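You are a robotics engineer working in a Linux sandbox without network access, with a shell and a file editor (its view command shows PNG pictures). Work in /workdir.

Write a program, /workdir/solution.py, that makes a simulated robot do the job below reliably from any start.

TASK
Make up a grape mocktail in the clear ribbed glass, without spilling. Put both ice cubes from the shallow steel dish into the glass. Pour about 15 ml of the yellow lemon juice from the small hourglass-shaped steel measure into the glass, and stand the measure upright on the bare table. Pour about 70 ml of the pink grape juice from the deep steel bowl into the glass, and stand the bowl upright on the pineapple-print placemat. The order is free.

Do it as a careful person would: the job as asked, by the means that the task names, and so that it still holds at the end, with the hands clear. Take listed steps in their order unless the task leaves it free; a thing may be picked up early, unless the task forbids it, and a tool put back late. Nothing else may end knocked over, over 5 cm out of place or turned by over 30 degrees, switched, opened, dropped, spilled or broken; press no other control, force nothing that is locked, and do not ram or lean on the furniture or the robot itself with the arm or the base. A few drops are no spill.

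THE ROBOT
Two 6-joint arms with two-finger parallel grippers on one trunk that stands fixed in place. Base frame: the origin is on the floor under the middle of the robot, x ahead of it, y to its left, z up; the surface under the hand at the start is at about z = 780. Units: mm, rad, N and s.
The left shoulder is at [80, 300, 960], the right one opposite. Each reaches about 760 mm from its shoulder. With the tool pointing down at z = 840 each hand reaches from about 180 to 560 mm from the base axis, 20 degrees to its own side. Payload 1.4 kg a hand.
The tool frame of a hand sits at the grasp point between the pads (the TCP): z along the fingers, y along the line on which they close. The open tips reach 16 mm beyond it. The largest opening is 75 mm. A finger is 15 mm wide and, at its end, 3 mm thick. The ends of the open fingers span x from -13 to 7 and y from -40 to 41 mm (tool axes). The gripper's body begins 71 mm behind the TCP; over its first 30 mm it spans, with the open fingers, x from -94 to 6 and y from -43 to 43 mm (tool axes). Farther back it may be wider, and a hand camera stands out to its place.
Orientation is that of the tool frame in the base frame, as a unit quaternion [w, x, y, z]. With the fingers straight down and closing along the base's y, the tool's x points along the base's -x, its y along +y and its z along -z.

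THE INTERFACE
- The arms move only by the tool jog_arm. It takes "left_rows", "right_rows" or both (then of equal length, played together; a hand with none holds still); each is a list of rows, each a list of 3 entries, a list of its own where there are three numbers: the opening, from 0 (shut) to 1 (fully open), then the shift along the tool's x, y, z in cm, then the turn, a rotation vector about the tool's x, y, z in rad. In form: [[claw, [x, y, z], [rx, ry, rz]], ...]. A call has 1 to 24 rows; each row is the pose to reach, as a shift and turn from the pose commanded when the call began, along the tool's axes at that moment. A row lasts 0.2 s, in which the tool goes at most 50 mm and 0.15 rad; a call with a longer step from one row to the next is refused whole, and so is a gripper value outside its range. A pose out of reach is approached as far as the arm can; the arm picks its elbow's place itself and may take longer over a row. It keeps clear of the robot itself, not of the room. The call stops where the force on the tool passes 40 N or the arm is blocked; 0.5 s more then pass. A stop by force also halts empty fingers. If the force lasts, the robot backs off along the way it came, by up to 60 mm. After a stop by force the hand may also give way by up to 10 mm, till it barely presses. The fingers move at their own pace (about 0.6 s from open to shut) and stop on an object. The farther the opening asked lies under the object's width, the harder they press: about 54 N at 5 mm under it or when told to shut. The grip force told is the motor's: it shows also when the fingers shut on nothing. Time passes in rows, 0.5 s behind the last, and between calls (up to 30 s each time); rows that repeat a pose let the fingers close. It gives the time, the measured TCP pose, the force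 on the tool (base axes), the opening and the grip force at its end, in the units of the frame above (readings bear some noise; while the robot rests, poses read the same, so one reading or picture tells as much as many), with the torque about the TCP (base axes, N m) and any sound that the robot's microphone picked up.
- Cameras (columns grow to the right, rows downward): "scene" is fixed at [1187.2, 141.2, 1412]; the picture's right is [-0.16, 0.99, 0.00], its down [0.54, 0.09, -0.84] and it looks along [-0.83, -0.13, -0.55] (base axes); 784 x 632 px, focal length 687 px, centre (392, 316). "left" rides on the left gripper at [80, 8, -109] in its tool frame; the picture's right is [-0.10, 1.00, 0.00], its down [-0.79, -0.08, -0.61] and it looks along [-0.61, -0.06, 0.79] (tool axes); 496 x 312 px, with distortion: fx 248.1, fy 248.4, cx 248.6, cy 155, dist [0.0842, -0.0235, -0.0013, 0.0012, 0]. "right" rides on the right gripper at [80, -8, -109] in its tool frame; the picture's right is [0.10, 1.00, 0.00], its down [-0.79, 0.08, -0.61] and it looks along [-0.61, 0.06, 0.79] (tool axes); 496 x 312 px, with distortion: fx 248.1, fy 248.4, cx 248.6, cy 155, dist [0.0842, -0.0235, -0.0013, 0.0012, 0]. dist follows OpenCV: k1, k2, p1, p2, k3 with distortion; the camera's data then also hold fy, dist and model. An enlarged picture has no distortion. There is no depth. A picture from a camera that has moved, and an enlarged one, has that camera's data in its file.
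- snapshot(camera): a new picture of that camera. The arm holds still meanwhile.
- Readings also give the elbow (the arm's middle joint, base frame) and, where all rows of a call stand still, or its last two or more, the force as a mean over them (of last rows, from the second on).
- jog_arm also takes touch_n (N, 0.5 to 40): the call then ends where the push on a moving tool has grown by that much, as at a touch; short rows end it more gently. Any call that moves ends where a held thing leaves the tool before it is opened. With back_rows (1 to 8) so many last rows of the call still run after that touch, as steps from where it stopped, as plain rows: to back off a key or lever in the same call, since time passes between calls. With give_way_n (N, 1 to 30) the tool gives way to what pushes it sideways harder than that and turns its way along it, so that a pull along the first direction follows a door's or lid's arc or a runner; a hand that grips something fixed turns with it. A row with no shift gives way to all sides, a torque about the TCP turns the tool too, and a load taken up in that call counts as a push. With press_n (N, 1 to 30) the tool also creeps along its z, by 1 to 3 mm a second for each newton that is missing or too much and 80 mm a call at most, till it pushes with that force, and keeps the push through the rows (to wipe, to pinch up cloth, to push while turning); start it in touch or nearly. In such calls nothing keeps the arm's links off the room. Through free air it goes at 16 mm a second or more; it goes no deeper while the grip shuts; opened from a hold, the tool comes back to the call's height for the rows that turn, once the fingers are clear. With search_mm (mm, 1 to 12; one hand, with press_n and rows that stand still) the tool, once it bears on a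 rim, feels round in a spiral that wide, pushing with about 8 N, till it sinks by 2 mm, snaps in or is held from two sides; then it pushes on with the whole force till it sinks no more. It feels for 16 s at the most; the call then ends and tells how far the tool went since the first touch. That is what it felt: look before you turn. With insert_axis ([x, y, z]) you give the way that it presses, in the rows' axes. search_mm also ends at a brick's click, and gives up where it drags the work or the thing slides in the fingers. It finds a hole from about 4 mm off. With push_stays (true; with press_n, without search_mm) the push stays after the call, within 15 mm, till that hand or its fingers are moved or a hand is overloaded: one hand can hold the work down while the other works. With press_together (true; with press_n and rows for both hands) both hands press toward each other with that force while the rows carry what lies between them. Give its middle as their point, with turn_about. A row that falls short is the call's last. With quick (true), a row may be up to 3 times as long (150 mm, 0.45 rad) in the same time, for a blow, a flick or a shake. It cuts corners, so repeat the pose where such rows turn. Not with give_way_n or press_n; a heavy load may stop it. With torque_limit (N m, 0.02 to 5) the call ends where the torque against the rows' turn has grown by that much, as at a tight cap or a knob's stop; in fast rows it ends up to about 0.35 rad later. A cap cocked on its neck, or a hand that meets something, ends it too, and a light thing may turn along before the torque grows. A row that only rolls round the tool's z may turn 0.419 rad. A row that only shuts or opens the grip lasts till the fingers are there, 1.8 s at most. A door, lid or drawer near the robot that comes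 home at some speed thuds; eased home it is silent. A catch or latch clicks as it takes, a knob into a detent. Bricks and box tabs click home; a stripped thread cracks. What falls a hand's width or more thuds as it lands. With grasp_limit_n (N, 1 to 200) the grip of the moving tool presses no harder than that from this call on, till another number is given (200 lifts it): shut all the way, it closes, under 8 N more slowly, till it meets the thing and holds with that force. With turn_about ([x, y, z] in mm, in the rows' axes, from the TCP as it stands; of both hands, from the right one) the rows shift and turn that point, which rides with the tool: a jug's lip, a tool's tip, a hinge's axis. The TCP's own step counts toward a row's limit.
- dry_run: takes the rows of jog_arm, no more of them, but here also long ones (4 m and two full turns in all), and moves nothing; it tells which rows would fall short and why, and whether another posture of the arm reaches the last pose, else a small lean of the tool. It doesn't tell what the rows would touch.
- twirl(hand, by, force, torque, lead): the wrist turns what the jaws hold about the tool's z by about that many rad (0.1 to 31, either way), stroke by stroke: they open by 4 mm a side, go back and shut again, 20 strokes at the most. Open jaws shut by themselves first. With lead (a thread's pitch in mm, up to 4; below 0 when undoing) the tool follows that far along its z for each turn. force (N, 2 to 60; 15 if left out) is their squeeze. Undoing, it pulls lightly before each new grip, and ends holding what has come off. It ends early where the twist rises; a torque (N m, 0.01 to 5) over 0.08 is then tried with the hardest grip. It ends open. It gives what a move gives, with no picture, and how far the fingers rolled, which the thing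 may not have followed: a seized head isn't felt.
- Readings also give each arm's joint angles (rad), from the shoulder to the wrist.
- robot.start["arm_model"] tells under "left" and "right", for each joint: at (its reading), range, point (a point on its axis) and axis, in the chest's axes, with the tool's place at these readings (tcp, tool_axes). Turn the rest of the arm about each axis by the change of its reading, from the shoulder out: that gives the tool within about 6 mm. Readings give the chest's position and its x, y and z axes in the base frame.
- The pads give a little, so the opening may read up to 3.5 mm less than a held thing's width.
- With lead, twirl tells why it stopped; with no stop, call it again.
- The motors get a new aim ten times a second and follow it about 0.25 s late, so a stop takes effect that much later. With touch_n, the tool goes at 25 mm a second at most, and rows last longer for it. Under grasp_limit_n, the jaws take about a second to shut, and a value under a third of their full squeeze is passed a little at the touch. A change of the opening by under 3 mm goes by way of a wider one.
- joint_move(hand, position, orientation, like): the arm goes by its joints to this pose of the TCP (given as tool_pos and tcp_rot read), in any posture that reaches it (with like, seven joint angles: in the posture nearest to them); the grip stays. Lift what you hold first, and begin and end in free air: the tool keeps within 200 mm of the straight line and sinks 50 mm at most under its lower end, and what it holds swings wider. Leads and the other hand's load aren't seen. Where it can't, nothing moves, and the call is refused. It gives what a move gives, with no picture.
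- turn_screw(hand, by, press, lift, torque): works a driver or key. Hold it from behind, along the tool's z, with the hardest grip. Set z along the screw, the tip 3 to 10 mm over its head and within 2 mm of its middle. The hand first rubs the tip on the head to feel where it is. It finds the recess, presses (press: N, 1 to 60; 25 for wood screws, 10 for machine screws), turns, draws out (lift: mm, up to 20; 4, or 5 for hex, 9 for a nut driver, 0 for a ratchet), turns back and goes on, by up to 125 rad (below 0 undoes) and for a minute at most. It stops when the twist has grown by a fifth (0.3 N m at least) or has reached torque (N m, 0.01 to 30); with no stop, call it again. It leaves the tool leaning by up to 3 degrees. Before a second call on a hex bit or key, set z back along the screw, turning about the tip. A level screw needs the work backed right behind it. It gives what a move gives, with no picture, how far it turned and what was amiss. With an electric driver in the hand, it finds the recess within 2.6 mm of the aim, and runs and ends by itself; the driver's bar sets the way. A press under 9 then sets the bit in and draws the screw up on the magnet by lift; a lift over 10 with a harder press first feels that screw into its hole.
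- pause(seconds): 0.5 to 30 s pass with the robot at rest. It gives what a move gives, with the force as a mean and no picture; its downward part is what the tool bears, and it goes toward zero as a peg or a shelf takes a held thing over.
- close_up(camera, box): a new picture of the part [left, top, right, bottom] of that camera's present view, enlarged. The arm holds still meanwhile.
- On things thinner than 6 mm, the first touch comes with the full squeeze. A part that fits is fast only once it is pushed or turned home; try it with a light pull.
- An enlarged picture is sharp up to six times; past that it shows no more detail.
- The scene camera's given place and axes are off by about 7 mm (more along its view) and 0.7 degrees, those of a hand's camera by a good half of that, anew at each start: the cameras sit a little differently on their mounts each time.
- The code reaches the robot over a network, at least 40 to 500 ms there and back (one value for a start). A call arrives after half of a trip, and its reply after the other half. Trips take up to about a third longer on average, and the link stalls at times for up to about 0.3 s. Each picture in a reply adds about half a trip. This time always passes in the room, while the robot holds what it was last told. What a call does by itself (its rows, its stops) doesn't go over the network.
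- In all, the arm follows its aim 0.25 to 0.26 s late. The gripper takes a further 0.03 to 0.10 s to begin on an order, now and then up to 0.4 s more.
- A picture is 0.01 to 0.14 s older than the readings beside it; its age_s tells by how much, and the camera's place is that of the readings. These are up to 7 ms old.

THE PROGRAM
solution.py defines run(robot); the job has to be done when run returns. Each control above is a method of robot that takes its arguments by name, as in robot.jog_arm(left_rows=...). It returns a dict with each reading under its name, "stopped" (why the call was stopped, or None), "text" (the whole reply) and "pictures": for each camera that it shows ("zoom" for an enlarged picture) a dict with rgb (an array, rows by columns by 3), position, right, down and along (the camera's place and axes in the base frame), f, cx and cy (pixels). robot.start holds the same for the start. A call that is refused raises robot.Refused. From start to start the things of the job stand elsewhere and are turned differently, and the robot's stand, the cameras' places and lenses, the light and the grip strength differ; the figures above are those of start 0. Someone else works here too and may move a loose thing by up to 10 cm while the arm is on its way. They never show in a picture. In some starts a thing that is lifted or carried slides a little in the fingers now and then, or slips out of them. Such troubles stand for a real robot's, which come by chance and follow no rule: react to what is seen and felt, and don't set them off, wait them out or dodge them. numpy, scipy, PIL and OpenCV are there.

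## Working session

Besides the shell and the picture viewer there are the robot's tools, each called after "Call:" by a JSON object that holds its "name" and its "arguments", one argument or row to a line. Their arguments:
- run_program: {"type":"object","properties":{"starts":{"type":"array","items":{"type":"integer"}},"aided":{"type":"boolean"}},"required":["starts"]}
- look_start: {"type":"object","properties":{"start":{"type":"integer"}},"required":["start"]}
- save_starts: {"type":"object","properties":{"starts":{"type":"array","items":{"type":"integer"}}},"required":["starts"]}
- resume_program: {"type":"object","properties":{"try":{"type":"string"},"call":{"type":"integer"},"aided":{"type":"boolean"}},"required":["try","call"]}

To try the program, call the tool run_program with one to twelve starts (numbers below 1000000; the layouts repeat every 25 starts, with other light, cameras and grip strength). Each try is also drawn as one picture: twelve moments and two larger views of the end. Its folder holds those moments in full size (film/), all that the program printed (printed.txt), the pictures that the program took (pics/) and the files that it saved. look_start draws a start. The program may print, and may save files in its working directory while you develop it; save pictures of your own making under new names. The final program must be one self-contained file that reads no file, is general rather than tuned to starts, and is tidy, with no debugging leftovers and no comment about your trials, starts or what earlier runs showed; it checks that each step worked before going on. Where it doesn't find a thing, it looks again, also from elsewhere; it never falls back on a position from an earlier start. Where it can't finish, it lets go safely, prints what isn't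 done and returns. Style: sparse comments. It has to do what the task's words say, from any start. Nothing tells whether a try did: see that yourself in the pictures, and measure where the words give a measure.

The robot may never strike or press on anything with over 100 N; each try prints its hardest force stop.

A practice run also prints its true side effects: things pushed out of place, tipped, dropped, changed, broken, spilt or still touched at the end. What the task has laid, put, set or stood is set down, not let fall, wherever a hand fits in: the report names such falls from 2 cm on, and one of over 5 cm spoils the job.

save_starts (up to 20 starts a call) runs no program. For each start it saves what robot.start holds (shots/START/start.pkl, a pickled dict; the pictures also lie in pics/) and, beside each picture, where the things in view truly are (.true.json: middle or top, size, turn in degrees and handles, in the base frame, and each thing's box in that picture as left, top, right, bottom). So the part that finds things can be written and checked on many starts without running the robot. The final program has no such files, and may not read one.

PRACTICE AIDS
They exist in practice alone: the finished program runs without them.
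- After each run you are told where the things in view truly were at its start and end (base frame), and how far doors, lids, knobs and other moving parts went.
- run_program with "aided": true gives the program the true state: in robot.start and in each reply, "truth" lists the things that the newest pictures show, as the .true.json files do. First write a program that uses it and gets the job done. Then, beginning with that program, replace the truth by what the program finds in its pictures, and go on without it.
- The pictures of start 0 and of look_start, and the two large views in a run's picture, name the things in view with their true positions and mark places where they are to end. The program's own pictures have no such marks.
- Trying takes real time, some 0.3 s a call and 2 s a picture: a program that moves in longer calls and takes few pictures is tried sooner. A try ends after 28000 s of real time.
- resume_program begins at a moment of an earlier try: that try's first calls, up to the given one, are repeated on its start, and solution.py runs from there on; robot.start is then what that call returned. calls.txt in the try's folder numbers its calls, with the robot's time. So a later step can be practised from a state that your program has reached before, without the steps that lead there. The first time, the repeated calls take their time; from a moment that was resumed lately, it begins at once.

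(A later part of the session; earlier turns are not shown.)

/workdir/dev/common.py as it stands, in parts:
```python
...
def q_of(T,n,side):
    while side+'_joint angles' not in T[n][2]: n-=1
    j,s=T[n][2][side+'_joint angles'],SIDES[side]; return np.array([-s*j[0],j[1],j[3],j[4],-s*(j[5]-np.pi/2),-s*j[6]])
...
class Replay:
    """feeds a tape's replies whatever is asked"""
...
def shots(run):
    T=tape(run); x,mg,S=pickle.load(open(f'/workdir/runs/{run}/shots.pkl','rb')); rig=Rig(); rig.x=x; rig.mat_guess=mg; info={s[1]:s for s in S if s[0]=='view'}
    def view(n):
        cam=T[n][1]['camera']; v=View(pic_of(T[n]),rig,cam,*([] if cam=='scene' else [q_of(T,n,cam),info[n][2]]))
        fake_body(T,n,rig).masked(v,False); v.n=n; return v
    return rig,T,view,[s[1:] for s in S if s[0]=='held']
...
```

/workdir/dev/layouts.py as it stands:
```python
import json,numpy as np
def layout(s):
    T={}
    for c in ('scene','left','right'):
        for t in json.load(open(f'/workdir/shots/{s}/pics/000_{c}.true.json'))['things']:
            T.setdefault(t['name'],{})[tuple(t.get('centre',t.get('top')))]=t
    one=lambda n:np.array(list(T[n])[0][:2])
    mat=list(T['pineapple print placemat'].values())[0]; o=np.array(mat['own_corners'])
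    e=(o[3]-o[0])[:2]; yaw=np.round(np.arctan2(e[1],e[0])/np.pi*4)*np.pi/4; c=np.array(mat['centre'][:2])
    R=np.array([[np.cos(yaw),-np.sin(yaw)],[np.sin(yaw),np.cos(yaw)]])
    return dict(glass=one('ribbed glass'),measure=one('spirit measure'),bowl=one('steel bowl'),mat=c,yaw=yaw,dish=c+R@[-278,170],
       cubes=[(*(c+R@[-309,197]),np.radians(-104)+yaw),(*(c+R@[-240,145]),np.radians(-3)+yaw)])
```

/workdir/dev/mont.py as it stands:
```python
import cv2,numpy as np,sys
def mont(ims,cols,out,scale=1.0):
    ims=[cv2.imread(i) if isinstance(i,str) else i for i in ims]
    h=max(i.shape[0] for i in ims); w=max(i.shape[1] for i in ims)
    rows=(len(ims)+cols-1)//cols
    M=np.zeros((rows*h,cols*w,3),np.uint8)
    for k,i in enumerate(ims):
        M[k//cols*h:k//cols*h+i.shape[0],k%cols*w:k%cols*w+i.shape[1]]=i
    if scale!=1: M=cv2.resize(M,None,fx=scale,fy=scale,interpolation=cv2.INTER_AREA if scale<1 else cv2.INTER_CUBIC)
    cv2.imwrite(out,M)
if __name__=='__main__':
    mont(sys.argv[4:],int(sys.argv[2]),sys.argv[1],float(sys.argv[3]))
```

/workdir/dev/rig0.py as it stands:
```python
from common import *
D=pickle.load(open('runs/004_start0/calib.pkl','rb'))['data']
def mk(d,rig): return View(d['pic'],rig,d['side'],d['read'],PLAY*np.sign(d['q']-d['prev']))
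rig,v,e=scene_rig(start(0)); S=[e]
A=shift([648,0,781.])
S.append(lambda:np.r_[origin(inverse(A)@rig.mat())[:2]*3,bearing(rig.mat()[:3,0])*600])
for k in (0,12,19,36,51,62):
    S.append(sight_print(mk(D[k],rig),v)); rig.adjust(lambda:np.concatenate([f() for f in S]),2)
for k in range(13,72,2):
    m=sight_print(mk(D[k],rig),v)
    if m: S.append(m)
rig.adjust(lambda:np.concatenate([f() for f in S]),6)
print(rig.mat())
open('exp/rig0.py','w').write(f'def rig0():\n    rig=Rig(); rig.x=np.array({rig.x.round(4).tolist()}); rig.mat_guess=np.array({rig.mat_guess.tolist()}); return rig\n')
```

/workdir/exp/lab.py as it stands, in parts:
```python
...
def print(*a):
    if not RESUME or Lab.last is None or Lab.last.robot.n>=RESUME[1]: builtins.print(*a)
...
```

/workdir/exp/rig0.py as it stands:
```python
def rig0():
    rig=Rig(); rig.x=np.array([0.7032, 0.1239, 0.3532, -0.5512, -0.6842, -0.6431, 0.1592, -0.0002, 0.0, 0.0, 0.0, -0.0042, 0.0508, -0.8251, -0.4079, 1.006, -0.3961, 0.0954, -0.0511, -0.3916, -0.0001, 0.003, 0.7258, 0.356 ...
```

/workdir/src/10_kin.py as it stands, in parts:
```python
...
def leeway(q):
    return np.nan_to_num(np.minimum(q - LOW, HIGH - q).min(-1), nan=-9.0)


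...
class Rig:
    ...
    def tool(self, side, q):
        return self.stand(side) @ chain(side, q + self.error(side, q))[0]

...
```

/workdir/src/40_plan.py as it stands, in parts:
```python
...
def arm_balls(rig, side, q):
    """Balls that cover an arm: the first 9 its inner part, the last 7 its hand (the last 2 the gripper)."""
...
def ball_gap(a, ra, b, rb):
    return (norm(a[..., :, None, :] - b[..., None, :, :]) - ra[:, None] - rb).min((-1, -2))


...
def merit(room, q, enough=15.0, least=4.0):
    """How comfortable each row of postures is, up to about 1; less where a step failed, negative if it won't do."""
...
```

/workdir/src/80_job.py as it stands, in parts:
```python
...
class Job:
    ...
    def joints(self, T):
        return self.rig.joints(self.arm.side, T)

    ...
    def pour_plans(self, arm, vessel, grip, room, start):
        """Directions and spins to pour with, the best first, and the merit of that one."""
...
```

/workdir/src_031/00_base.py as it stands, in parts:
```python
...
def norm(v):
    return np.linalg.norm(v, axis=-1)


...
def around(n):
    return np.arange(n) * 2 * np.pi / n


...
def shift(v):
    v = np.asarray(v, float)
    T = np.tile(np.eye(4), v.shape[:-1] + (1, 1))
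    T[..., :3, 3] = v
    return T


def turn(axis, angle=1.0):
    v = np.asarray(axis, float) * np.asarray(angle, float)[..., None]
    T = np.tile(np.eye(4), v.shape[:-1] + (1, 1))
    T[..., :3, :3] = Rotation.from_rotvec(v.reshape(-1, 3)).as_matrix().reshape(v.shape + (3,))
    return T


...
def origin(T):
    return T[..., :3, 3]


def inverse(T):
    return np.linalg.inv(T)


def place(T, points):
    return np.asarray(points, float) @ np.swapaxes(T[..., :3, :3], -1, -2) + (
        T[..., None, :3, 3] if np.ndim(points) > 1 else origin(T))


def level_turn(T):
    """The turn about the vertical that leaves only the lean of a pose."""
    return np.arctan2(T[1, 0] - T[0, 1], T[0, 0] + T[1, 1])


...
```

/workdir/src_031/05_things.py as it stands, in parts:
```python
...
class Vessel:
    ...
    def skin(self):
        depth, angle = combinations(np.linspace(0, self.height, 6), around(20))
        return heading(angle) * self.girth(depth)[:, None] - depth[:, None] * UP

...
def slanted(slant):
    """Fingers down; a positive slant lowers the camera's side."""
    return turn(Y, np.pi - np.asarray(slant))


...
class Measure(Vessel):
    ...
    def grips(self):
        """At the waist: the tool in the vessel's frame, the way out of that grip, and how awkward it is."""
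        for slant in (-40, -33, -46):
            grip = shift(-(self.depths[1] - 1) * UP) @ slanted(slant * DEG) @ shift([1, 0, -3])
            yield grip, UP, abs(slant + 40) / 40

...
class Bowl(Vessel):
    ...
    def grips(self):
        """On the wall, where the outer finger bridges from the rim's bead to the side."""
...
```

```bash
cd /workdir && cat dev/common.py | head -60; grep -v "  fit " runs/034_start141/log.txt | grep -n "calibrated\|arm \|plan\|locate measure\|locate glass" | cut -c1-170 | head -40; for r in 031_start166 031_start191 033_start166 034_start216; do echo $r; grep "calibrated\|arm \| plan" runs/$r/log.txt | cut -c1-150;  grep "locate measure\|locate glass" runs/$r/log.txt | head -4| cut -c1-150; done
```

```text
import sys,glob,pickle,json,time
sys.path.insert(0,'/workdir/dev')
for _f in sorted(glob.glob('/workdir/src/*.py')): exec(compile(open(_f).read(),_f,'exec'))
from layouts import layout
def make_vessels(): return Glass(),Dish(),Measure(),Bowl()
from mont import mont
np.set_printoptions(precision=2,suppress=True,linewidth=200)
def start(s): return pickle.load(open(f'/workdir/shots/{s}/start.pkl','rb'))
def scene_rig(d):
    rig=Rig(); v=View(d['pictures']['scene'],rig,'scene'); rig.mat_guess=find_mat(v)
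    for reach in (20,8,5):
        e=sight_mat_edges(v,reach); rig.adjust([e])
    return rig,v,e
def true_to_est(rig,L): return rig.mat()@inverse(shift([*L['mat'],MAT_TOP])@turn(UP,L['yaw']))
def bgr(a): return np.ascontiguousarray(np.uint8(np.clip(a,0,255))[...,::-1])
exec(open('/workdir/exp/rig0.py').read())
def loadpic(p):
    c=json.load(open(p+'.json')); c['rgb']=cv2.imread(p+'.png')[:,:,::-1].copy(); return c
def side_view(v,c,half,S,z0,z1):
    """picture resampled on the vertical plane through c that faces the camera"""
    d=unit((origin(v.pose())-c)*[1,1,0]); u=np.cross(UP,d)
    a,z=np.meshgrid(np.arange(-half,half,1/S),np.arange(z1,z0,-1/S))
    return v.flatten(c*[1,1,0]+a[...,None]*u+z[...,None]*UP)[0]
def draw(im,v,P,col=(0,0,255),S=1,o=(0,0)):
    for u in (v.project(P)+.5-o)*S-.5: cv2.circle(im,tuple(np.int32(np.round(u*16))),10,col,-1,cv2.LINE_AA,4)
def tape(run):
    out=[]
    with open(f'/workdir/runs/{run}/tape.pkl','rb') as f:
        while True:
            try: out.append(pickle.load(f))
            except EOFError: return out
def pic_of(entry):
    p=list(entry[2]['pictures'].values())[0]; return dict(p,rgb=cv2.imdecode(p['rgb'],1))
def q_of(T,n,side):
    while side+'_joint angles' not in T[n][2]: n-=1
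    j,s=T[n][2][side+'_joint angles'],SIDES[side]; return np.array([-s*j[0],j[1],j[3],j[4],-s*(j[5]-np.pi/2),-s*j[6]])
def view_of(T,n,rig):
    cam=T[n][1]['camera']; return View(pic_of(T[n]),rig,cam,*([] if cam=='scene' else [q_of(T,n,cam),actual_of(T,n,cam)]))
def survey(run):
    T=tape(run); x,mg,log=pickle.load(open(f'/workdir/runs/{run}/rig.pkl','rb')); rig=Rig(); rig.mat_guess=mg; out={}
    if glob.glob(f'/workdir/runs/{run}/x.pkl'): rig.x=pickle.load(open(f'/workdir/runs/{run}/x.pkl','rb'))
    for name,ns,qs,hs in log:
        out[name]=[]
        for n,q,h in zip(ns,qs,hs):
            v=view_of(T,n,rig); fake_body(T,n,rig).masked(v,False); out[name].append(v)
    return rig,out,T
def shown(v,W=392):
    im=bgr(v.rgb); c,_=cv2.findContours(np.uint8(v.free<FAR),cv2.RETR_LIST,cv2.CHAIN_APPROX_SIMPLE); cv2.drawContours(im,c,-1,(0,255,0),2); return im
def sheet(ims,cols,path,W=392,H=316):
    rows=(len(ims)+cols-1)//cols; o=np.zeros((rows*H,cols*W,3),np.uint8)
    for i,im in enumerate(ims):
        k=min(W/im.shape[1],H/im.shape[0]); m=cv2.resize(im,(int(im.shape[1]*k),int(im.shape[0]*k)),interpolation=cv2.INTER_AREA); o[i//cols*H:i//cols*H+m.shape[0],i%cols*W:i%cols*W+m.shape[1]]=m
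    cv2.imwrite(path,o)
class Replay:
    """feeds a tape's replies whatever is asked"""
    class Refused(Exception): pass
    def __init__(s,run):
        s.T=tape(run); s.n=0; s.start=s.un(s.T[0][2]); s.truth=s.start.get('truth'); s.clock=0
    def un(s,r): return dict(r,pictures={k:dict(p,rgb=cv2.imdecode(p['rgb'],1)) for k,p in r['pictures'].items()})
    def __getattr__(s,name):
1:  29    55 arm right found 7 shots 8
2:  47    80 arm left found 7 shots 15
3:  48    87 calibrated chi 13 15
6:  52    93 locate glass [ 204.2 -233.9  895. ] [([206.0, -234.0, 838.0], 0)]
12:  60   105 locate measure [  14.2 -501.1  868. ] [([16.0, -500.0, 824.0], 0)]
18:  68   114 locate glass [ 204.9 -234.4  895. ] [([206.0, -234.0, 838.0], 0)]
24:  75   130 locate glass [ 209.2 -235.6  895. ] [([206.0, -234.0, 838.0], 0)]
31:  90   152 locate glass [ 205.1 -235.1  895. ] [([206.0, -234.0, 838.0], 0)]
34:  99   157 locate glass [ 205.4 -234.6  895. ] [([206.0, -234.0, 838.0], 0)]
37: 104   162 locate glass [ 204.7 -234.2  895. ] [([206.0, -234.0, 838.0], 0)]
57: 159   212 locate glass [ 210.9 -240.8  895. ] [([206.0, -234.0, 838.0], 0)]
60: 160   212 locate glass [ 211.2 -241.8  895. ] [([206.0, -234.0, 838.0], 0)]
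92: 237   275 locate glass [ 204.2 -234.   895. ] [([206.0, -234.0, 838.0], 0)]
97: 243   288 locate glass [ 202.6 -233.2  895. ] [([206.0, -234.0, 838.0], 0)]
106: 253   300 locate glass [ 201.5 -233.1  895. ] [([206.0, -234.0, 838.0], 0)]
111: 259   312 locate glass [ 205.  -234.6  895. ] [([206.0, -234.0, 838.0], 0)]
118: 276   331 locate glass [ 204.8 -233.6  895. ] [([206.0, -234.0, 838.0], 0)]
121: 288   339 locate glass [ 204.2 -232.5  895. ] [([206.0, -234.0, 838.0], 0)]
124: 293   344 locate glass [ 205.2 -234.2  895. ] [([206.0, -234.0, 838.0], 0)]
129: 297   348 locate glass [ 205.  -234.6  895. ] [([206.0, -234.0, 838.0], 0)]
130: 298   348 locate measure [  13.9 -500.9  868. ] [([16.0, -500.0, 824.0], 0)]
132: 299   352 !! plan_take Trouble neither arm can take the measure and pour it ['plan_take']
134: 300   352 locate glass [ 205.  -234.5  895. ] [([206.0, -234.0, 838.0], 0)]
135: 301   352 locate measure [  14.  -500.7  868. ] [([16.0, -500.0, 824.0], 0)]
137: 301   352 !! plan_take Trouble neither arm can take the measure and pour it ['plan_take']
139: 302   352 locate glass [ 205.  -234.5  895. ] [([206.0, -234.0, 838.0], 0)]
140: 303   352 locate measure [  13.9 -500.8  868. ] [([16.0, -500.0, 824.0], 0)]
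142: 303   352 !! plan_take Trouble neither arm can take the measure and pour it ['plan_take']
144: 304   352 locate glass [ 205.  -234.5  895. ] [([206.0, -234.0, 838.0], 0)]
145: 305   352 locate measure [  14.  -500.9  868. ] [([16.0, -500.0, 824.0], 0)]
147: 305   352 !! plan_take Trouble neither arm can take the measure and pour it ['plan_take']
149: 306   352 locate glass [ 205.  -234.5  895. ] [([206.0, -234.0, 838.0], 0)]
152: 307   352 plan right grip [ 55.6   0.  -20.1] axis [-4.2 -5.7 -7. ]
162: 326   381 locate glass [ 205.  -234.5  895. ] [([206.0, -234.0, 838.0], 0)]
171: 332   388 locate glass [ 205.1 -234.2  895. ] [([206.0, -234.0, 838.0], 0)]
194: 369   454 locate glass [ 205.1 -234.3  895. ] [([206.0, -234.0, 838.0], 0)]
195: 370   454 locate measure [  14.  -500.8  868. ] [([16.0, -500.0, 824.0], 0)]
197: 370   454 !! plan_take Trouble neither arm can take the measure and pour it ['plan_take']
199: 371   454 locate glass [ 205.2 -234.4  895. ] [([206.0, -234.0, 838.0], 0)]
200: 372   454 locate measure [  14.  -500.8  868. ] [([16.0, -500.0, 824.0], 0)]
031_start166
  27    50 arm right found 7 shots 7
  54    91 arm left found 7 shots 18
  56   100 calibrated chi 13 18
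 302   476 plan right grip [ 55.8   0.  -20.3] axis [-4.6 -4.2 -7.8]
  61   108 locate glass [ 203.2 -232.3  895. ] [([206.0, -234.0, 838.0], 0)]
 136   238 locate glass [ 203.6 -232.3  895. ] [([206.0, -234.0, 838.0], 0)]
 143   255 locate glass [ 206.1 -238.7  895. ] [([206.0, -234.0, 838.0], 0)]
 161   281 locate glass [ 203.4 -233.5  895. ] [([206.0, -234.0, 838.0], 0)]
031_start191
  26    52 arm right found 7 shots 7
  47   103 arm left found 7 shots 14
  48   111 calibrated chi 11 14
 160   253 plan right grip [  0.8   0.  -48.9] axis [-5.4  0.  -8.4]
 213   333 plan right grip [ 55.8   0.  -20.3] axis [-4.6 -4.2 -7.8]
  52   116 locate glass [ 201.1 -233.6  895. ] [([206.0, -234.0, 838.0], 0)]
  59   124 locate measure [  11.7 -500.5  868. ] [([16.0, -500.0, 824.0], 0)]
  64   129 locate glass [ 200.2 -232.7  895. ] [([206.0, -234.0, 838.0], 0)]
  70   142 locate glass [ 200.2 -232.7  895. ] [([206.0, -234.0, 838.0], 0)]
033_start166
  27    50 arm right found 7 shots 7
  56    91 arm left found 7 shots 19
  58   100 calibrated chi 13 19
 151   241 plan right grip [  1.2   0.  -49.1] axis [-6.4  0.  -7.7]
 202   320 plan right grip [ 55.8   0.  -20.3] axis [-4.6 -4.2 -7.8]
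  63   108 locate glass [ 203.6 -232.4  895. ] [([206.0, -234.0, 838.0], 0)]
  71   121 locate measure [  13.1 -498.3  868. ] [([16.0, -500.0, 824.0], 0)]
  77   131 locate glass [ 203.8 -232.1  895. ] [([206.0, -234.0, 838.0], 0)]
  86   149 locate glass [ 201.2 -237.1  895. ] [([206.0, -234.0, 838.0], 0)]
034_start216
  28    62 arm right found 7 shots 7
  48   111 arm left found 7 shots 14
  49   119 calibrated chi 18 14
 147   256 plan right grip [  1.2   0.  -49.1] axis [-6.4  0.  -7.7]
 204   354 plan right grip [ 55.8   0.  -20.3] axis [-4.6  4.2 -7.8]
  56   128 locate glass [ 199.3 -234.2  895. ] [([206.0, -234.0, 838.0], 0)]
  63   138 locate measure [   9.1 -500.3  868. ] [([16.0, -500.0, 824.0], 0)]
  68   145 locate glass [ 198.6 -234.1  895. ] [([206.0, -234.0, 838.0], 0)]
  74   160 locate glass [ 198.7 -234.   895. ] [([206.0, -234.0, 838.0], 0)]
```

```bash
cd /workdir && cat dev/fake.py; cat dev/layouts.py; cat > dev/d141.py <<'E'
from common import *
def job_at(run,n,pos):
    R=Replay(run); job=Job(R); x,mg,_=pickle.load(open(f'/workdir/runs/{run}/shots.pkl','rb'))
    job.rig.x[:]=x; job.rig.mat_guess=mg
    for a in job.body.arms.values():
        a.q=a.aim=a.goal=q_of(R.T,n,a.side)
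    job.body.calibrated=list(job.body.arms.values())
    for v,p in zip(job.vessels,pos): v.at=np.r_[p,v.top]
    return job
import re
def last_pos(run,n):
    P={}
    for l in open(f'/workdir/runs/{run}/log.txt'):
        m=re.match(r'\s*(\d+)\s+\d+ locate ([a-z ]+) \[([^\]]*)\]',l)
        if m and int(m[1])<=n: P[m[2]]=np.array(m[3].split(),float)[:2]
    return [P[k] for k in ('glass','ice dish','measure','bowl')]
if __name__=='__main__':
    run='034_start141'; job=job_at(run,299,last_pos(run,299)); print([v.at for v in job.vessels])
    v=job.measure; arm=job.body.arms['right']; print(job.rig['rightzero']/DEG)
    facings=turn(UP,around(72))
    for slant in (-20,-26,-33,-40,-46,-52,-60):
        grip=shift(-(v.depths[1]-1)*UP)@slanted(slant*DEG)@shift([1,0,-3])
        lifts=shift(np.outer([0,.5,1],v.hover*UP))
        q=job.rig.joints('right',shift(v.at)@facings[:,None]@lifts@grip)
        room=job.body.room(arm,v,opening=v.opening)
        sp=leeway(q).min(-1); gap=room.gap(q).min(-1); w=merit(room,q)
        i=np.argsort(-sp)[:4]
        load=place(inverse(grip),v.skin()); room2=job.body.room(arm,v,opening=22,load=load)
        print(slant,'take',w.max().round(2),'spare',sp[i],'gap',gap[i],'pour',job.pour_plans(arm,v,grip,room2,q[w.argmax(),0])[2].round(2))
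        print(q[i[0]])
E
cd dev && OMP_NUM_THREADS=1 python d141.py
```

```text
"""dry check of an experiment with an ideal fake robot"""
import sys,runpy,pickle,os,numpy as np
os.makedirs('/tmp/fake',exist_ok=True); os.chdir('/tmp/fake')
g={}; exec(compile(open('/workdir/solution.py').read(),'solution.py','exec'),g)
class R:
    class Refused(Exception): pass
    def __init__(s):
        s.start=pickle.load(open('/workdir/shots/0/start.pkl','rb')); s.state={k:v for k,v in s.start.items() if k!='pictures'}; s.t=0
        s.state['truth']=s.start['truth']=[dict(name=n,centre=c,yaw=y,tilt=0,foot_top_z=0) for n,c,y in (('steel bowl',[728,-50,812],0),('spirit measure',[368,-212,824],0),('ice cube',[339,197,792],-104),('ice cube',[408,145,792],-3))]
        s.T={k:g['chain'](k,g['Arm'](s,None,k).q)[0] for k in ('left','right')}
    def jog_arm(s,**kw):
        for k,sg in g['SIDES'].items():
            if k+'_rows' in kw:
                c,p,r=kw[k+'_rows'][-1]; s.T[k]=s.T[k]@g['small_move'](np.r_[np.array(p)*10,r]); q=g['solve'](k,s.T[k]); n=len(kw[k+'_rows'])
                s.state[k+'_joint angles']=[-sg*q[0],q[1],0,q[2],q[3],np.pi/2-sg*q[4],-sg*q[5]]; s.state[k+'_opening']=c*75
        s.t+=.5+.2*n; s.state['clock']=s.t
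        return dict(s.state,stopped=None)
    def pause(s,seconds): s.t+=seconds; return dict(s.state,stopped=None)
    def snapshot(s,camera): return dict(truth=s.state['truth'],pictures={camera:s.start['pictures'][camera]})
    def close_up(s,camera,box): return dict(truth=s.state['truth'],pictures={'zoom':s.start['pictures'][camera]})
r=R(); g['_run'](g['Tape'](r,record=False)); print('sim time',r.t)
import json,numpy as np
def layout(s):
    T={}
    for c in ('scene','left','right'):
        for t in json.load(open(f'/workdir/shots/{s}/pics/000_{c}.true.json'))['things']:
            T.setdefault(t['name'],{})[tuple(t.get('centre',t.get('top')))]=t
    one=lambda n:np.array(list(T[n])[0][:2])
    mat=list(T['pineapple print placemat'].values())[0]; o=np.array(mat['own_corners'])
    e=(o[3]-o[0])[:2]; yaw=np.round(np.arctan2(e[1],e[0])/np.pi*4)*np.pi/4; c=np.array(mat['centre'][:2])
    R=np.array([[np.cos(yaw),-np.sin(yaw)],[np.sin(yaw),np.cos(yaw)]])
    return dict(glass=one('ribbed glass'),measure=one('spirit measure'),bowl=one('steel bowl'),mat=c,yaw=yaw,dish=c+R@[-278,170],
       cubes=[(*(c+R@[-309,197]),np.radians(-104)+yaw),(*(c+R@[-240,145]),np.radians(-3)+yaw)])
[array([ 205. , -234.6,  895. ]), array([ 381.2, -140.9,  816. ]), array([  13.9, -500.9,  868. ]), array([ 594. , -421.7,  843. ])]
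[ 0.27 -0.54 -0.01  0.37  1.07  1.04]
-20 take -1.0 spare [0.51 0.51 0.49 0.47] gap [-35.08 -35.08 -35.08 -35.08] pour 1.0
[[-1.34  0.14  2.51  0.61  0.32 -1.24]
 [-1.34  0.    2.43  0.82  0.32 -1.24]
 [-1.34 -0.09  2.32  1.02  0.32 -1.24]]
-26 take -1.0 spare [0.52 0.5  0.48 0.48] gap [-34.86 -34.86 -34.86 -34.86] pour 0.99
[[-1.26  0.18  2.53  0.58  0.42 -1.24]
 [-1.26  0.03  2.46  0.8   0.42 -1.24]
 [-1.26 -0.08  2.36  1.01  0.42 -1.24]]
-33 take -1.0 spare [0.52 0.5  0.48 0.45] gap [-34.48 -34.48 -34.48 -34.48] pour 0.94
[[-1.19  0.27  2.5   0.6   0.52 -1.14]
 [-1.19  0.12  2.44  0.81  0.52 -1.14]
 [-1.19  0.    2.36  1.02  0.52 -1.14]]
-40 take -1.0 spare [0.53 0.5  0.47 0.45] gap [-33.95 -33.95 -33.95 -33.95] pour 0.89
[[-1.12  0.34  2.52  0.57  0.63 -1.11]
 [-1.12  0.17  2.48  0.79  0.63 -1.11]
 [-1.11  0.04  2.4   0.99  0.63 -1.11]]
-46 take -1.0 spare [0.52 0.5  0.47 0.43] gap [-33.39 -33.39 -33.39 -33.39] pour 0.89
[[-1.07  0.45  2.48  0.61  0.7  -1.02]
 [-1.07  0.27  2.46  0.81  0.7  -1.02]
 [-1.07  0.13  2.4   1.01  0.7  -1.02]]
-52 take -1.0 spare [0.55 0.49 0.47 0.43] gap [-36.82 -36.82 -36.82 -34.75] pour 0.83
[[-1.01  0.52  2.51  0.57  0.8  -1.  ]
 [-1.01  0.33  2.49  0.77  0.8  -1.  ]
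 [-1.01  0.17  2.45  0.98  0.8  -1.  ]]
-60 take -1.0 spare [0.53 0.51 0.46 0.44] gap [-43.64 -43.64 -43.64 -39.42] pour 0.84
[[-0.95  0.64  2.51  0.55  0.93 -0.93]
 [-0.95  0.44  2.52  0.74  0.93 -0.93]
 [-0.95  0.26  2.49  0.95  0.93 -0.93]]
```

```bash
cd /workdir/dev && cat > d141b.py <<'E'
from d141 import *
run='034_start141'; job=job_at(run,299,last_pos(run,299))
v=job.measure; arm=job.body.arms['right']; facings=turn(UP,around(72))
print('on mat',place(inverse(job.rig.mat()),v.at), origin(job.rig.mat()), level_turn(job.rig.mat())/DEG)
for grip,way,_ in v.grips():
    lifts=shift(np.outer([0,.5,1],v.hover*UP))
    q=job.rig.joints('right',shift(v.at)@facings[:,None]@lifts@grip)
    room=job.body.room(arm,v,opening=v.opening)
    for i in np.flatnonzero(leeway(q).min(-1)>0):
        T=job.rig.tool('right',q[i]); p=place(T,room.points); balls,radii=arm_balls(job.rig,'right',q[i])
        def terms(p):
            beyond=np.maximum(PLATFORM[0]-p,p-PLATFORM[1]); on_mat=place(inverse(job.rig.mat()),p)
            return np.array([p[...,2]-TABLE,norm(beyond.clip(0)),np.maximum(np.maximum(MAT_HALF[1]+110-abs(on_mat[...,1]),-MAT_HALF[0]-on_mat[...,0]),on_mat[...,2]-60)])
        print(i*5,leeway(q[i]).min().round(2),room.gap(q[i]),'hand',terms(p).min((1,2)),'balls',(terms(balls[:,6:-2])-radii[6:-2]).min((1,2)),(terms(balls[:,6:-2])-radii[6:-2])[1].min(0).argmin()+6,'self',ball_gap(balls[:,:9],radii[:9],balls[:,-7:],radii[-7:]))
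    print()
E
OMP_NUM_THREADS=1 python d141b.py
```

```text
on mat [ -33.12 -451.47   87.  ] [ 464.27 -546.61  781.  ] -91.59900155427265
0 0.5 [-33.95   0.    34.95] hand [ 22.95   0.   -33.95] balls [44.37 26.24  7.12] 15 self [97.93 80.68 71.75]
5 0.53 [-33.95   0.    34.95] hand [ 22.95   0.   -33.95] balls [44.37 17.91  7.12] 15 self [91.93 74.14 64.88]
10 0.47 [-33.95   0.    34.95] hand [ 22.95   0.   -33.95] balls [44.37 10.26  7.12] 15 self [85.87 67.58 57.97]
15 0.41 [-33.95   0.    34.95] hand [ 22.95   0.   -33.95] balls [44.37  0.37  7.12] 16 self [78.91 61.07 51.08]
20 0.34 [-33.95   0.    34.95] hand [ 22.95   0.   -33.95] balls [ 44.37 -10.41   7.12] 16 self [72.01 54.66 44.26]
25 0.27 [-33.95   0.    34.95] hand [ 22.95   0.   -33.95] balls [ 44.37 -20.     7.12] 16 self [65.25 48.4  37.57]
30 0.2 [-33.95   0.    31.08] hand [ 22.95   0.   -33.95] balls [ 44.37 -20.     7.12] 16 self [58.69 42.35 31.08]
35 0.13 [-33.95   0.    24.85] hand [ 22.95   0.   -33.95] balls [ 44.37 -20.     2.53] 16 self [52.27 36.59 24.85]
40 0.06 [-33.95   0.    18.95] hand [ 22.95   0.   -33.95] balls [ 44.37 -20.    -4.6 ] 16 self [44.15 29.08 18.95]
110 0.01 [-38.05   0.    14.88] hand [ 22.95   0.   -38.05] balls [ 44.37 -20.   -16.63] 16 self [38.56 22.74 14.88]
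115 0.03 [-38.05   0.    20.5 ] hand [ 22.95   0.   -38.05] balls [ 44.37 -20.   -16.63] 16 self [46.3  31.51 20.5 ]
120 0.02 [-38.05   0.    26.5 ] hand [ 22.95   0.   -38.05] balls [ 44.37 -20.   -16.63] 16 self [54.17 38.11 26.5 ]
125 0.02 [-38.05   0.    32.81] hand [ 22.95   0.   -38.05] balls [ 44.37 -20.   -16.63] 16 self [60.54 43.95 32.81]
130 0.02 [-38.05   0.    34.95] hand [ 22.95   0.   -38.05] balls [ 44.37 -20.   -16.63] 16 self [67.17 50.06 39.36]
135 0.03 [-38.05   0.    34.95] hand [ 22.95   0.   -38.05] balls [ 44.37 -20.   -16.63] 16 self [73.97 56.37 46.1 ]
140 0.05 [-38.05   0.    34.95] hand [ 22.95   0.   -38.05] balls [ 44.37 -14.66 -16.63] 16 self [80.89 62.82 52.94]
145 0.06 [-38.05   0.    34.95] hand [ 22.95   0.   -38.05] balls [ 44.37  -7.79 -16.63] 16 self [87.56 69.35 59.84]
150 0.08 [-38.05   0.    34.95] hand [ 22.95   0.   -38.05] balls [ 44.37  -4.6  -16.63] 15 self [93.54 75.91 66.75]
155 0.11 [-38.05   0.    34.95] hand [ 22.95   0.   -38.05] balls [ 44.37  -3.11 -16.63] 15 self [99.54 82.44 73.6 ]
160 0.13 [-38.05   0.    34.95] hand [ 22.95   0.   -38.05] balls [ 44.37   0.82 -16.63] 15 self [105.5   88.91  80.36]
165 0.16 [-38.05   0.    34.95] hand [ 22.95   0.   -38.05] balls [ 44.37   6.58 -16.63] 15 self [105.01  91.83  79.01]
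170 0.19 [-38.05   0.46  35.23] hand [ 22.95   0.   -38.05] balls [ 44.37  13.52 -16.63] 15 self [101.18  87.53  74.12]
175 0.22 [-38.05   0.46  36.61] hand [ 22.95   0.   -38.05] balls [ 44.37  21.15 -16.63] 15 self [97.36 83.31 69.37]
180 0.25 [-38.05   0.46  38.67] hand [ 22.95   0.   -38.05] balls [ 44.37  29.19 -16.63] 15 self [93.57 79.15 64.73]
185 0.25 [-38.05   4.45  41.13] hand [ 22.95   0.62 -38.05] balls [ 44.37  37.45 -16.63] 15 self [89.81 75.06 60.21]
190 0.21 [-38.05   4.45  43.25] hand [ 22.95   7.27 -38.05] balls [ 44.37  45.81 -16.63] 15 self [86.1  71.07 55.81]
195 0.18 [-38.05   4.45  43.35] hand [ 22.95  10.06 -38.05] balls [ 44.37  54.19 -16.63] 15 self [82.47 67.17 51.53]
200 0.15 [-38.05   4.45  43.58] hand [ 22.95  13.21 -38.05] balls [ 44.37  62.54 -16.63] 15 self [78.95 63.4  47.39]
205 0.12 [-38.05   4.45  43.42] hand [ 22.95  16.69 -38.05] balls [ 44.37  70.79 -16.63] 15 self [75.56 59.77 43.42]
210 0.1 [-38.05   4.45  39.64] hand [ 22.95  17.31 -38.05] balls [ 44.37  78.92 -16.63] 15 self [72.33 56.33 39.64]
215 0.08 [-38.05   4.45  36.08] hand [ 22.95  18.03 -38.05] balls [ 44.37  86.88 -16.63] 15 self [69.3  53.09 36.08]
220 0.06 [-38.05   4.45  32.79] hand [ 22.95  19.02 -38.05] balls [ 44.37  94.48 -16.63] 15 self [66.5  50.1  32.79]
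225 0.04 [-38.05   4.45  29.78] hand [ 22.95  20.27 -38.05] balls [ 44.37 101.57 -16.63] 15 self [63.96 47.38 29.78]
230 0.02 [-38.05   4.45  27.12] hand [ 22.95  21.78 -38.05] balls [ 44.37 108.08 -16.63] 15 self [61.71 44.97 27.12]
235 0.01 [-38.05   4.45  24.83] hand [ 22.95  23.54 -38.05] balls [ 44.37 113.96 -16.63] 15 self [59.8  42.92 24.83]
280 0.01 [-38.05   4.45  25.26] hand [ 22.95  35.46 -38.05] balls [ 44.37 116.92 -16.63] 19 self [60.16 43.31 25.26]
285 0.02 [-38.05   4.45  27.63] hand [ 22.95  32.71 -38.05] balls [ 44.37 116.76 -16.63] 19 self [62.15 45.44 27.63]
290 0.04 [-38.05   4.45  30.37] hand [ 22.95  30.13 -38.05] balls [ 44.37 116.53 -16.63] 19 self [64.46 47.91 30.37]
295 0.06 [-38.05   4.45  33.43] hand [ 22.95  27.73 -38.05] balls [ 44.37 116.25 -16.63] 19 self [67.05 50.68 33.43]
300 0.08 [-38.05   4.45  36.78] hand [ 22.95  25.53 -38.05] balls [ 44.37 115.91 -16.63] 19 self [69.9  53.73 36.78]
305 0.1 [-38.05   4.45  40.38] hand [ 22.95  23.54 -38.05] balls [ 44.37 113.96 -16.63] 15 self [72.97 57.01 40.38]
310 0.13 [-38.05   4.45  44.2 ] hand [ 22.95  21.78 -38.05] balls [ 44.37 108.08 -15.46] 15 self [76.23 60.49 44.2 ]
315 0.16 [-38.05   4.45  46.75] hand [ 22.95  20.27 -38.05] balls [ 44.37 101.57  -7.35] 15 self [79.64 64.14 48.2 ]
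320 0.19 [-33.95   4.45  45.81] hand [ 22.95  19.02 -33.95] balls [44.37 94.48  0.05] 15 self [83.19 67.94 52.37]
325 0.22 [-33.95   4.45  45.03] hand [ 22.95  18.03 -33.95] balls [44.37 86.88  6.68] 15 self [86.83 71.85 56.67]
330 0.26 [-33.95   4.45  44.41] hand [ 22.95  17.31 -33.95] balls [44.37 78.84  7.12] 15 self [90.54 75.86 61.1 ]
335 0.29 [-33.95   4.45  43.93] hand [ 22.95  16.69 -33.95] balls [44.37 70.43  7.12] 15 self [94.31 79.96 65.64]
340 0.33 [-33.95   4.45  43.58] hand [ 22.95  13.21 -33.95] balls [44.37 61.73  7.12] 15 self [98.1  84.13 70.3 ]
345 0.37 [-33.95   8.55  42.7 ] hand [ 22.95  10.06 -33.95] balls [44.37 52.85  7.12] 15 self [101.92  88.37  75.09]
350 0.41 [-33.95   8.55  37.65] hand [ 22.95   7.27 -33.95] balls [44.37 43.88  7.12] 15 self [105.74  92.69  80.02]
355 0.45 [-33.95   3.75  35.15] hand [ 22.95   0.62 -33.95] balls [44.37 34.96  7.12] 15 self [103.9   87.17  78.54]

0 0.52 [-34.48   6.01  42.91] hand [ 26.52   0.   -34.48] balls [59.94 33.84 20.41] 15 self [92.6  77.03 70.16]
5 0.5 [-34.48   6.01  43.12] hand [ 26.52   0.   -34.48] balls [59.94 23.55 20.41] 16 self [86.75 70.69 63.58]
10 0.44 [-34.48   6.01  43.45] hand [ 26.52   0.   -34.48] balls [59.94 12.91 20.41] 16 self [80.92 64.34 56.97]
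15 0.39 [-34.48   6.01  43.91] hand [ 26.52   0.   -34.48] balls [59.94  2.61 18.44] 16 self [75.17 58.03 50.37]
20 0.33 [-34.48   6.01  43.85] hand [ 26.52   0.   -34.48] balls [59.94 -6.9  14.86] 16 self [69.53 51.81 43.85]
25 0.27 [-34.48   6.01  37.46] hand [ 26.52   0.   -34.48] balls [ 59.94 -12.98  10.41] 16 self [64.06 45.74 37.46]
30 0.21 [-34.48   6.01  31.26] hand [ 26.52   0.   -34.48] balls [ 59.94 -13.06   5.1 ] 16 self [57.12 39.87 31.26]
35 0.15 [-34.48   6.01  25.31] hand [ 26.52   0.   -34.48] balls [ 59.94 -13.06  -1.02] 16 self [49.07 34.27 25.31]
40 0.09 [-34.48   6.01  19.69] hand [ 26.52   0.   -34.48] balls [ 59.94 -13.06  -1.06] 16 self [41.4  29.   19.69]
110 0.05 [-34.48   6.01  15.83] hand [ 26.52   0.   -34.48] balls [ 59.94 -13.06  -1.06] 16 self [36.11 25.06 15.83]
115 0.11 [-34.48   6.01  21.17] hand [ 26.52   0.   -34.48] balls [ 59.94 -13.06  -1.06] 16 self [43.43 30.38 21.17]
120 0.11 [-34.48   6.01  26.89] hand [ 26.52   0.   -34.48] balls [ 59.94 -13.06  -1.06] 16 self [51.21 35.75 26.89]
125 0.1 [-34.48   6.01  32.91] hand [ 26.52   0.   -34.48] balls [ 59.94 -13.06  -1.06] 16 self [59.35 41.43 32.91]
130 0.1 [-34.48   6.01  39.17] hand [ 26.52   0.   -34.48] balls [ 59.94 -13.06  -1.06] 16 self [65.51 47.36 39.17]
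135 0.11 [-34.48   6.01  45.61] hand [ 26.52   0.   -34.48] balls [ 59.94 -13.06  -1.06] 16 self [71.03 53.48 45.61]
140 0.12 [-34.48   6.01  47.12] hand [ 26.52   0.   -34.48] balls [ 59.94 -12.79  -1.06] 16 self [76.71 59.73 52.15]
145 0.13 [-34.48   6.01  46.83] hand [ 26.52   0.   -34.48] balls [59.94 -8.95 -1.06] 16 self [82.49 66.06 58.76]
150 0.14 [-34.48   6.01  46.18] hand [ 26.52   0.   -34.48] balls [59.94 -3.96 -1.06] 16 self [88.32 72.41 65.37]
155 0.16 [-34.48   6.01  45.27] hand [ 26.52   0.   -34.48] balls [59.94  0.72 -1.06] 16 self [94.17 78.74 71.94]
160 0.18 [-34.48   6.01  44.51] hand [ 26.52   0.   -34.48] balls [59.94  7.06 -1.06] 16 self [99.98 85.   78.42]
165 0.21 [-34.48   6.01  43.91] hand [ 26.52   0.   -34.48] balls [59.94 15.18 -1.06] 16 self [105.71  91.15  84.78]
170 0.23 [-34.48   7.95  43.45] hand [ 26.52   0.   -34.48] balls [59.94 21.71 -1.06] 15 self [111.34  97.16  88.43]
175 0.26 [-34.48   8.02  43.12] hand [ 26.52   0.   -34.48] balls [59.94 27.86 -1.06] 15 self [111.8   97.45  83.32]
180 0.28 [-34.48   8.02  42.91] hand [ 26.52   0.   -34.48] balls [59.94 34.59 -1.06] 15 self [107.98  93.12  78.38]
185 0.31 [-34.48   8.02  42.82] hand [ 26.52   0.39 -34.48] balls [59.94 41.69 -1.06] 15 self [104.22  88.91  73.6 ]
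190 0.28 [-34.48   8.02  42.86] hand [ 26.52   7.28 -34.48] balls [59.94 49.03 -1.06] 15 self [100.55  84.82  68.99]
195 0.25 [-34.48   8.02  43.01] hand [ 26.52   9.62 -34.48] balls [59.94 56.49 -1.06] 15 self [96.98 80.87 64.53]
200 0.23 [-34.48   8.02  43.28] hand [ 26.52  12.18 -34.48] balls [59.94 64.01 -1.06] 15 self [93.53 77.07 60.26]
205 0.2 [-34.48   8.02  43.68] hand [ 26.52  15.13 -34.48] balls [59.94 71.52 -1.06] 15 self [90.24 73.44 56.19]
210 0.18 [-34.48   8.02  44.22] hand [ 26.52  17.51 -34.48] balls [59.94 78.9  -1.06] 15 self [87.12 70.02 52.33]
215 0.16 [-34.48   8.02  44.9 ] hand [ 26.52  18.26 -34.48] balls [59.94 86.01 -1.06] 15 self [84.2  66.82 48.73]
220 0.14 [-34.48   8.02  45.41] hand [ 26.52  19.27 -34.48] balls [59.94 92.75 -1.06] 15 self [81.51 63.87 45.41]
225 0.12 [-34.48   8.02  42.4 ] hand [ 26.52  20.56 -34.48] balls [59.94 99.05 -1.06] 15 self [79.09 61.21 42.4 ]
230 0.11 [-34.48   8.02  39.74] hand [ 26.52  22.09 -34.48] balls [ 59.94 104.86  -1.06] 15 self [76.95 58.87 39.74]
235 0.1 [-34.48   8.02  37.46] hand [ 26.52  23.87 -34.48] balls [ 59.94 109.29  -1.06] 19 self [75.14 56.87 37.46]
240 0.09 [-34.48   8.02  35.61] hand [ 26.52  25.87 -34.48] balls [ 59.94 109.25  -1.06] 19 self [73.66 55.25 35.61]
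245 0.08 [-34.48   8.02  34.2 ] hand [ 26.52  28.09 -34.48] balls [ 59.94 109.22  -1.06] 19 self [72.54 54.02 34.2 ]
250 0.08 [-34.48   8.02  33.26] hand [ 26.52  30.51 -34.48] balls [ 59.94 109.19  -1.06] 19 self [71.8  53.2  33.26]
255 0.07 [-34.48   8.02  32.82] hand [ 26.52  33.1  -34.48] balls [ 59.94 109.17  -1.06] 19 self [71.45 52.81 32.82]
260 0.07 [-34.48   8.02  32.87] hand [ 26.52  35.85 -34.48] balls [ 59.94 109.15  -1.06] 19 self [71.49 52.86 32.87]
265 0.08 [-34.48   8.02  33.42] hand [ 26.52  38.74 -34.48] balls [ 59.94 109.14  -1.06] 19 self [71.92 53.33 33.42]
270 0.08 [-34.48   8.02  34.45] hand [ 26.52  41.74 -34.48] balls [ 59.94 109.14  -1.06] 19 self [72.74 54.23 34.45]
275 0.09 [-34.48   8.02  35.95] hand [ 26.52  38.74 -34.48] balls [ 59.94 109.14  -1.06] 19 self [73.93 55.55 35.95]
280 0.1 [-34.48   8.02  37.89] hand [ 26.52  35.85 -34.48] balls [ 59.94 109.15  -1.06] 19 self [75.48 57.25 37.89]
285 0.11 [-34.48   8.02  40.25] hand [ 26.52  33.1  -34.48] balls [ 59.94 109.17  -1.06] 19 self [77.36 59.32 40.25]
290 0.13 [-34.48   8.02  42.98] hand [ 26.52  30.51 -34.48] balls [ 59.94 109.19  -1.06] 19 self [79.56 61.73 42.98]
295 0.14 [-34.48   8.02  46.05] hand [ 26.52  28.09 -34.48] balls [ 59.94 109.22  -1.06] 19 self [82.03 64.44 46.05]
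300 0.16 [-34.48   8.02  49.43] hand [ 26.52  25.87 -34.48] balls [ 59.94 109.25  -1.06] 19 self [84.76 67.44 49.43]
305 0.18 [-34.48   8.02  49.28] hand [ 26.52  23.87 -34.48] balls [ 59.94 109.29  -1.06] 19 self [87.72 70.69 53.09]
310 0.21 [-34.48   8.02  47.93] hand [ 26.52  22.09 -34.48] balls [ 59.94 104.86  -1.06] 15 self [90.88 74.15 56.99]
315 0.23 [-34.48   8.02  46.75] hand [ 26.52  20.56 -34.48] balls [59.94 99.05 -1.06] 15 self [94.2  77.81 61.1 ]
320 0.26 [-34.48   8.02  45.74] hand [ 26.52  19.27 -34.48] balls [59.94 92.75 -1.06] 15 self [97.67 81.64 65.41]
325 0.29 [-34.48   8.02  44.9 ] hand [ 26.52  18.26 -34.48] balls [59.94 86.01  2.99] 15 self [101.26  85.62  69.9 ]
330 0.32 [-34.48   8.02  44.22] hand [ 26.52  17.51 -34.48] balls [59.94 78.9   8.59] 15 self [104.95  89.73  74.55]
335 0.35 [-34.48   8.02  43.68] hand [ 26.52  15.13 -34.48] balls [59.94 71.52 13.36] 15 self [108.71  93.97  79.36]
340 0.38 [-34.48   8.02  43.28] hand [ 26.52  12.18 -34.48] balls [59.94 63.93 17.25] 15 self [112.55  98.32  84.34]
345 0.41 [-34.48   8.02  43.01] hand [ 26.52   9.62 -34.48] balls [59.94 56.25 20.24] 15 self [109.83  95.55  89.31]
350 0.45 [-34.48   8.02  42.86] hand [ 26.52   7.28 -34.48] balls [59.94 48.58 20.41] 15 self [104.18  89.5   83.07]
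355 0.48 [-34.48   7.12  42.82] hand [ 26.52   0.39 -34.48] balls [59.94 41.06 20.41] 15 self [98.42 83.31 76.67]

0 0.47 [-33.39   0.    23.48] hand [ 11.48   0.   -33.39] balls [30.67 21.12  2.27] 15 self [100.86  84.16  73.44]
5 0.52 [-33.39   0.    23.48] hand [ 11.48   0.   -33.39] balls [30.67 11.39  1.52] 15 self [94.71 77.54 66.42]
10 0.5 [-33.39   0.    23.48] hand [ 11.48   0.   -33.39] balls [30.67  2.12 -0.13] 15 self [87.58 70.91 59.37]
15 0.43 [-33.39   0.    23.48] hand [ 11.48   0.   -33.39] balls [30.67 -6.31 -2.67] 15 self [80.45 64.33 52.34]
20 0.36 [-33.39  -2.69  23.48] hand [ 11.48   0.   -33.39] balls [ 30.67 -13.1   -5.1 ] 15 self [73.39 57.86 45.38]
25 0.29 [-33.39  -7.02  23.48] hand [ 11.48   0.   -33.39] balls [ 30.67 -20.    -5.1 ] 16 self [66.46 51.55 38.55]
30 0.21 [-36.33  -7.02  23.48] hand [ 11.48   0.   -36.33] balls [ 30.67 -20.    -5.1 ] 16 self [59.72 45.47 31.93]
35 0.13 [-39.26  -7.02  23.48] hand [ 11.47   0.   -39.26] balls [ 30.67 -20.    -5.1 ] 16 self [53.27 39.44 25.59]
40 0.05 [-39.26  -7.02  19.59] hand [ 11.48   0.   -39.26] balls [ 30.67 -20.    -5.1 ] 16 self [47.19 29.97 19.59]
145 0.02 [-49.52  -7.02  23.48] hand [ 11.48   0.   -49.52] balls [ 30.67 -16.63 -30.33] 15 self [89.62 72.69 61.28]
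150 0.04 [-49.52  -7.02  23.48] hand [ 11.48   0.   -49.52] balls [ 30.67 -14.69 -30.33] 15 self [96.74 79.33 68.33]
155 0.07 [-49.52  -7.02  23.48] hand [ 11.48   0.   -49.52] balls [ 30.67 -11.85 -30.33] 15 self [100.16  85.94  75.33]
160 0.1 [-49.52  -7.02  23.48] hand [ 11.48   0.   -49.52] balls [ 30.67  -6.46 -30.33] 15 self [96.46 83.77 71.45]
165 0.13 [-49.52  -7.02  23.48] hand [ 11.48   0.   -49.52] balls [ 30.67   0.84 -30.33] 15 self [92.72 79.64 66.79]
170 0.16 [-49.52  -7.02  23.61] hand [ 11.48   0.   -49.52] balls [ 30.67   9.08 -30.33] 15 self [88.93 75.53 62.23]
175 0.19 [-49.52  -7.02  25.12] hand [ 11.48   0.   -49.52] balls [ 30.67  17.78 -30.33] 15 self [85.13 71.46 57.77]
180 0.22 [-49.52  -7.02  27.64] hand [ 11.48   0.   -49.52] balls [ 30.67  26.71 -30.33] 15 self [81.32 67.42 53.38]
185 0.19 [-49.52  -7.02  30.66] hand [ 11.48   0.74 -49.52] balls [ 30.67  35.72 -30.33] 15 self [77.52 63.42 49.07]
190 0.15 [-49.52  -7.02  35.48] hand [ 11.48   6.56 -49.52] balls [ 30.67  44.73 -30.33] 15 self [73.76 59.47 44.84]
195 0.12 [-49.52  -7.02  35.48] hand [ 11.48   9.94 -49.52] balls [ 30.67  53.67 -30.33] 15 self [70.06 55.61 40.71]
200 0.09 [-49.52  -7.02  35.48] hand [ 11.48  13.61 -49.52] balls [ 30.67  62.52 -30.33] 15 self [66.45 51.85 36.69]
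205 0.06 [-49.52  -7.02  32.81] hand [ 11.48  16.79 -49.52] balls [ 30.67  71.23 -30.33] 15 self [62.97 48.22 32.81]
210 0.03 [-49.52  -7.02  29.1 ] hand [ 11.48  17.21 -49.52] balls [ 30.67  79.77 -30.33] 15 self [59.65 44.75 29.1 ]
215 0.01 [-49.52  -7.02  25.59] hand [ 11.48  17.92 -49.52] balls [ 30.67  88.13 -30.33] 15 self [56.51 41.48 25.59]
300 0.01 [-49.52  -7.02  26.28] hand [ 11.48  25.36 -49.52] balls [ 30.67 121.28 -30.33] 19 self [57.14 42.13 26.28]
305 0.04 [-49.52  -7.02  29.83] hand [ 11.48  23.38 -49.52] balls [ 30.67 117.19 -22.89] 15 self [60.31 45.44 29.83]
310 0.06 [-49.52  -7.02  33.57] hand [ 11.48  21.63 -49.52] balls [ 30.67 110.88 -13.97] 15 self [63.67 48.94 33.57]
315 0.09 [-43.88  -7.02  35.48] hand [ 11.48  20.14 -43.88] balls [ 30.67 103.89  -5.71] 15 self [67.17 52.59 37.48]
320 0.13 [-39.26  -7.02  35.48] hand [ 11.48  18.89 -39.26] balls [30.67 96.26 -5.1 ] 15 self [70.8  56.37 41.52]
325 0.16 [-39.26  -7.02  35.48] hand [ 11.48  17.92 -39.26] balls [30.67 88.06 -5.1 ] 15 self [74.5  60.25 45.67]
330 0.2 [-33.39  -7.02  35.48] hand [ 11.48  17.21 -33.39] balls [30.67 79.35 -5.1 ] 15 self [78.27 64.2  49.91]
335 0.24 [-33.39  -5.74  35.48] hand [ 11.48  16.79 -33.39] balls [30.67 70.22 -5.1 ] 15 self [82.07 68.21 54.24]
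340 0.28 [-33.39   2.53  35.48] hand [ 11.48  13.61 -33.39] balls [30.67 60.73 -3.81] 15 self [85.87 72.25 58.64]
345 0.33 [-33.39   3.24  33.59] hand [ 11.48   9.94 -33.39] balls [30.67 50.98 -0.94] 15 self [89.67 76.33 63.12]
350 0.37 [-33.39   3.24  27.16] hand [ 11.48   6.56 -33.39] balls [30.67 41.05  1.03] 15 self [93.44 80.44 67.7 ]
355 0.42 [-33.39   3.24  23.75] hand [ 11.48   0.74 -33.39] balls [30.67 31.06  2.11] 15 self [97.17 84.59 72.39]
```

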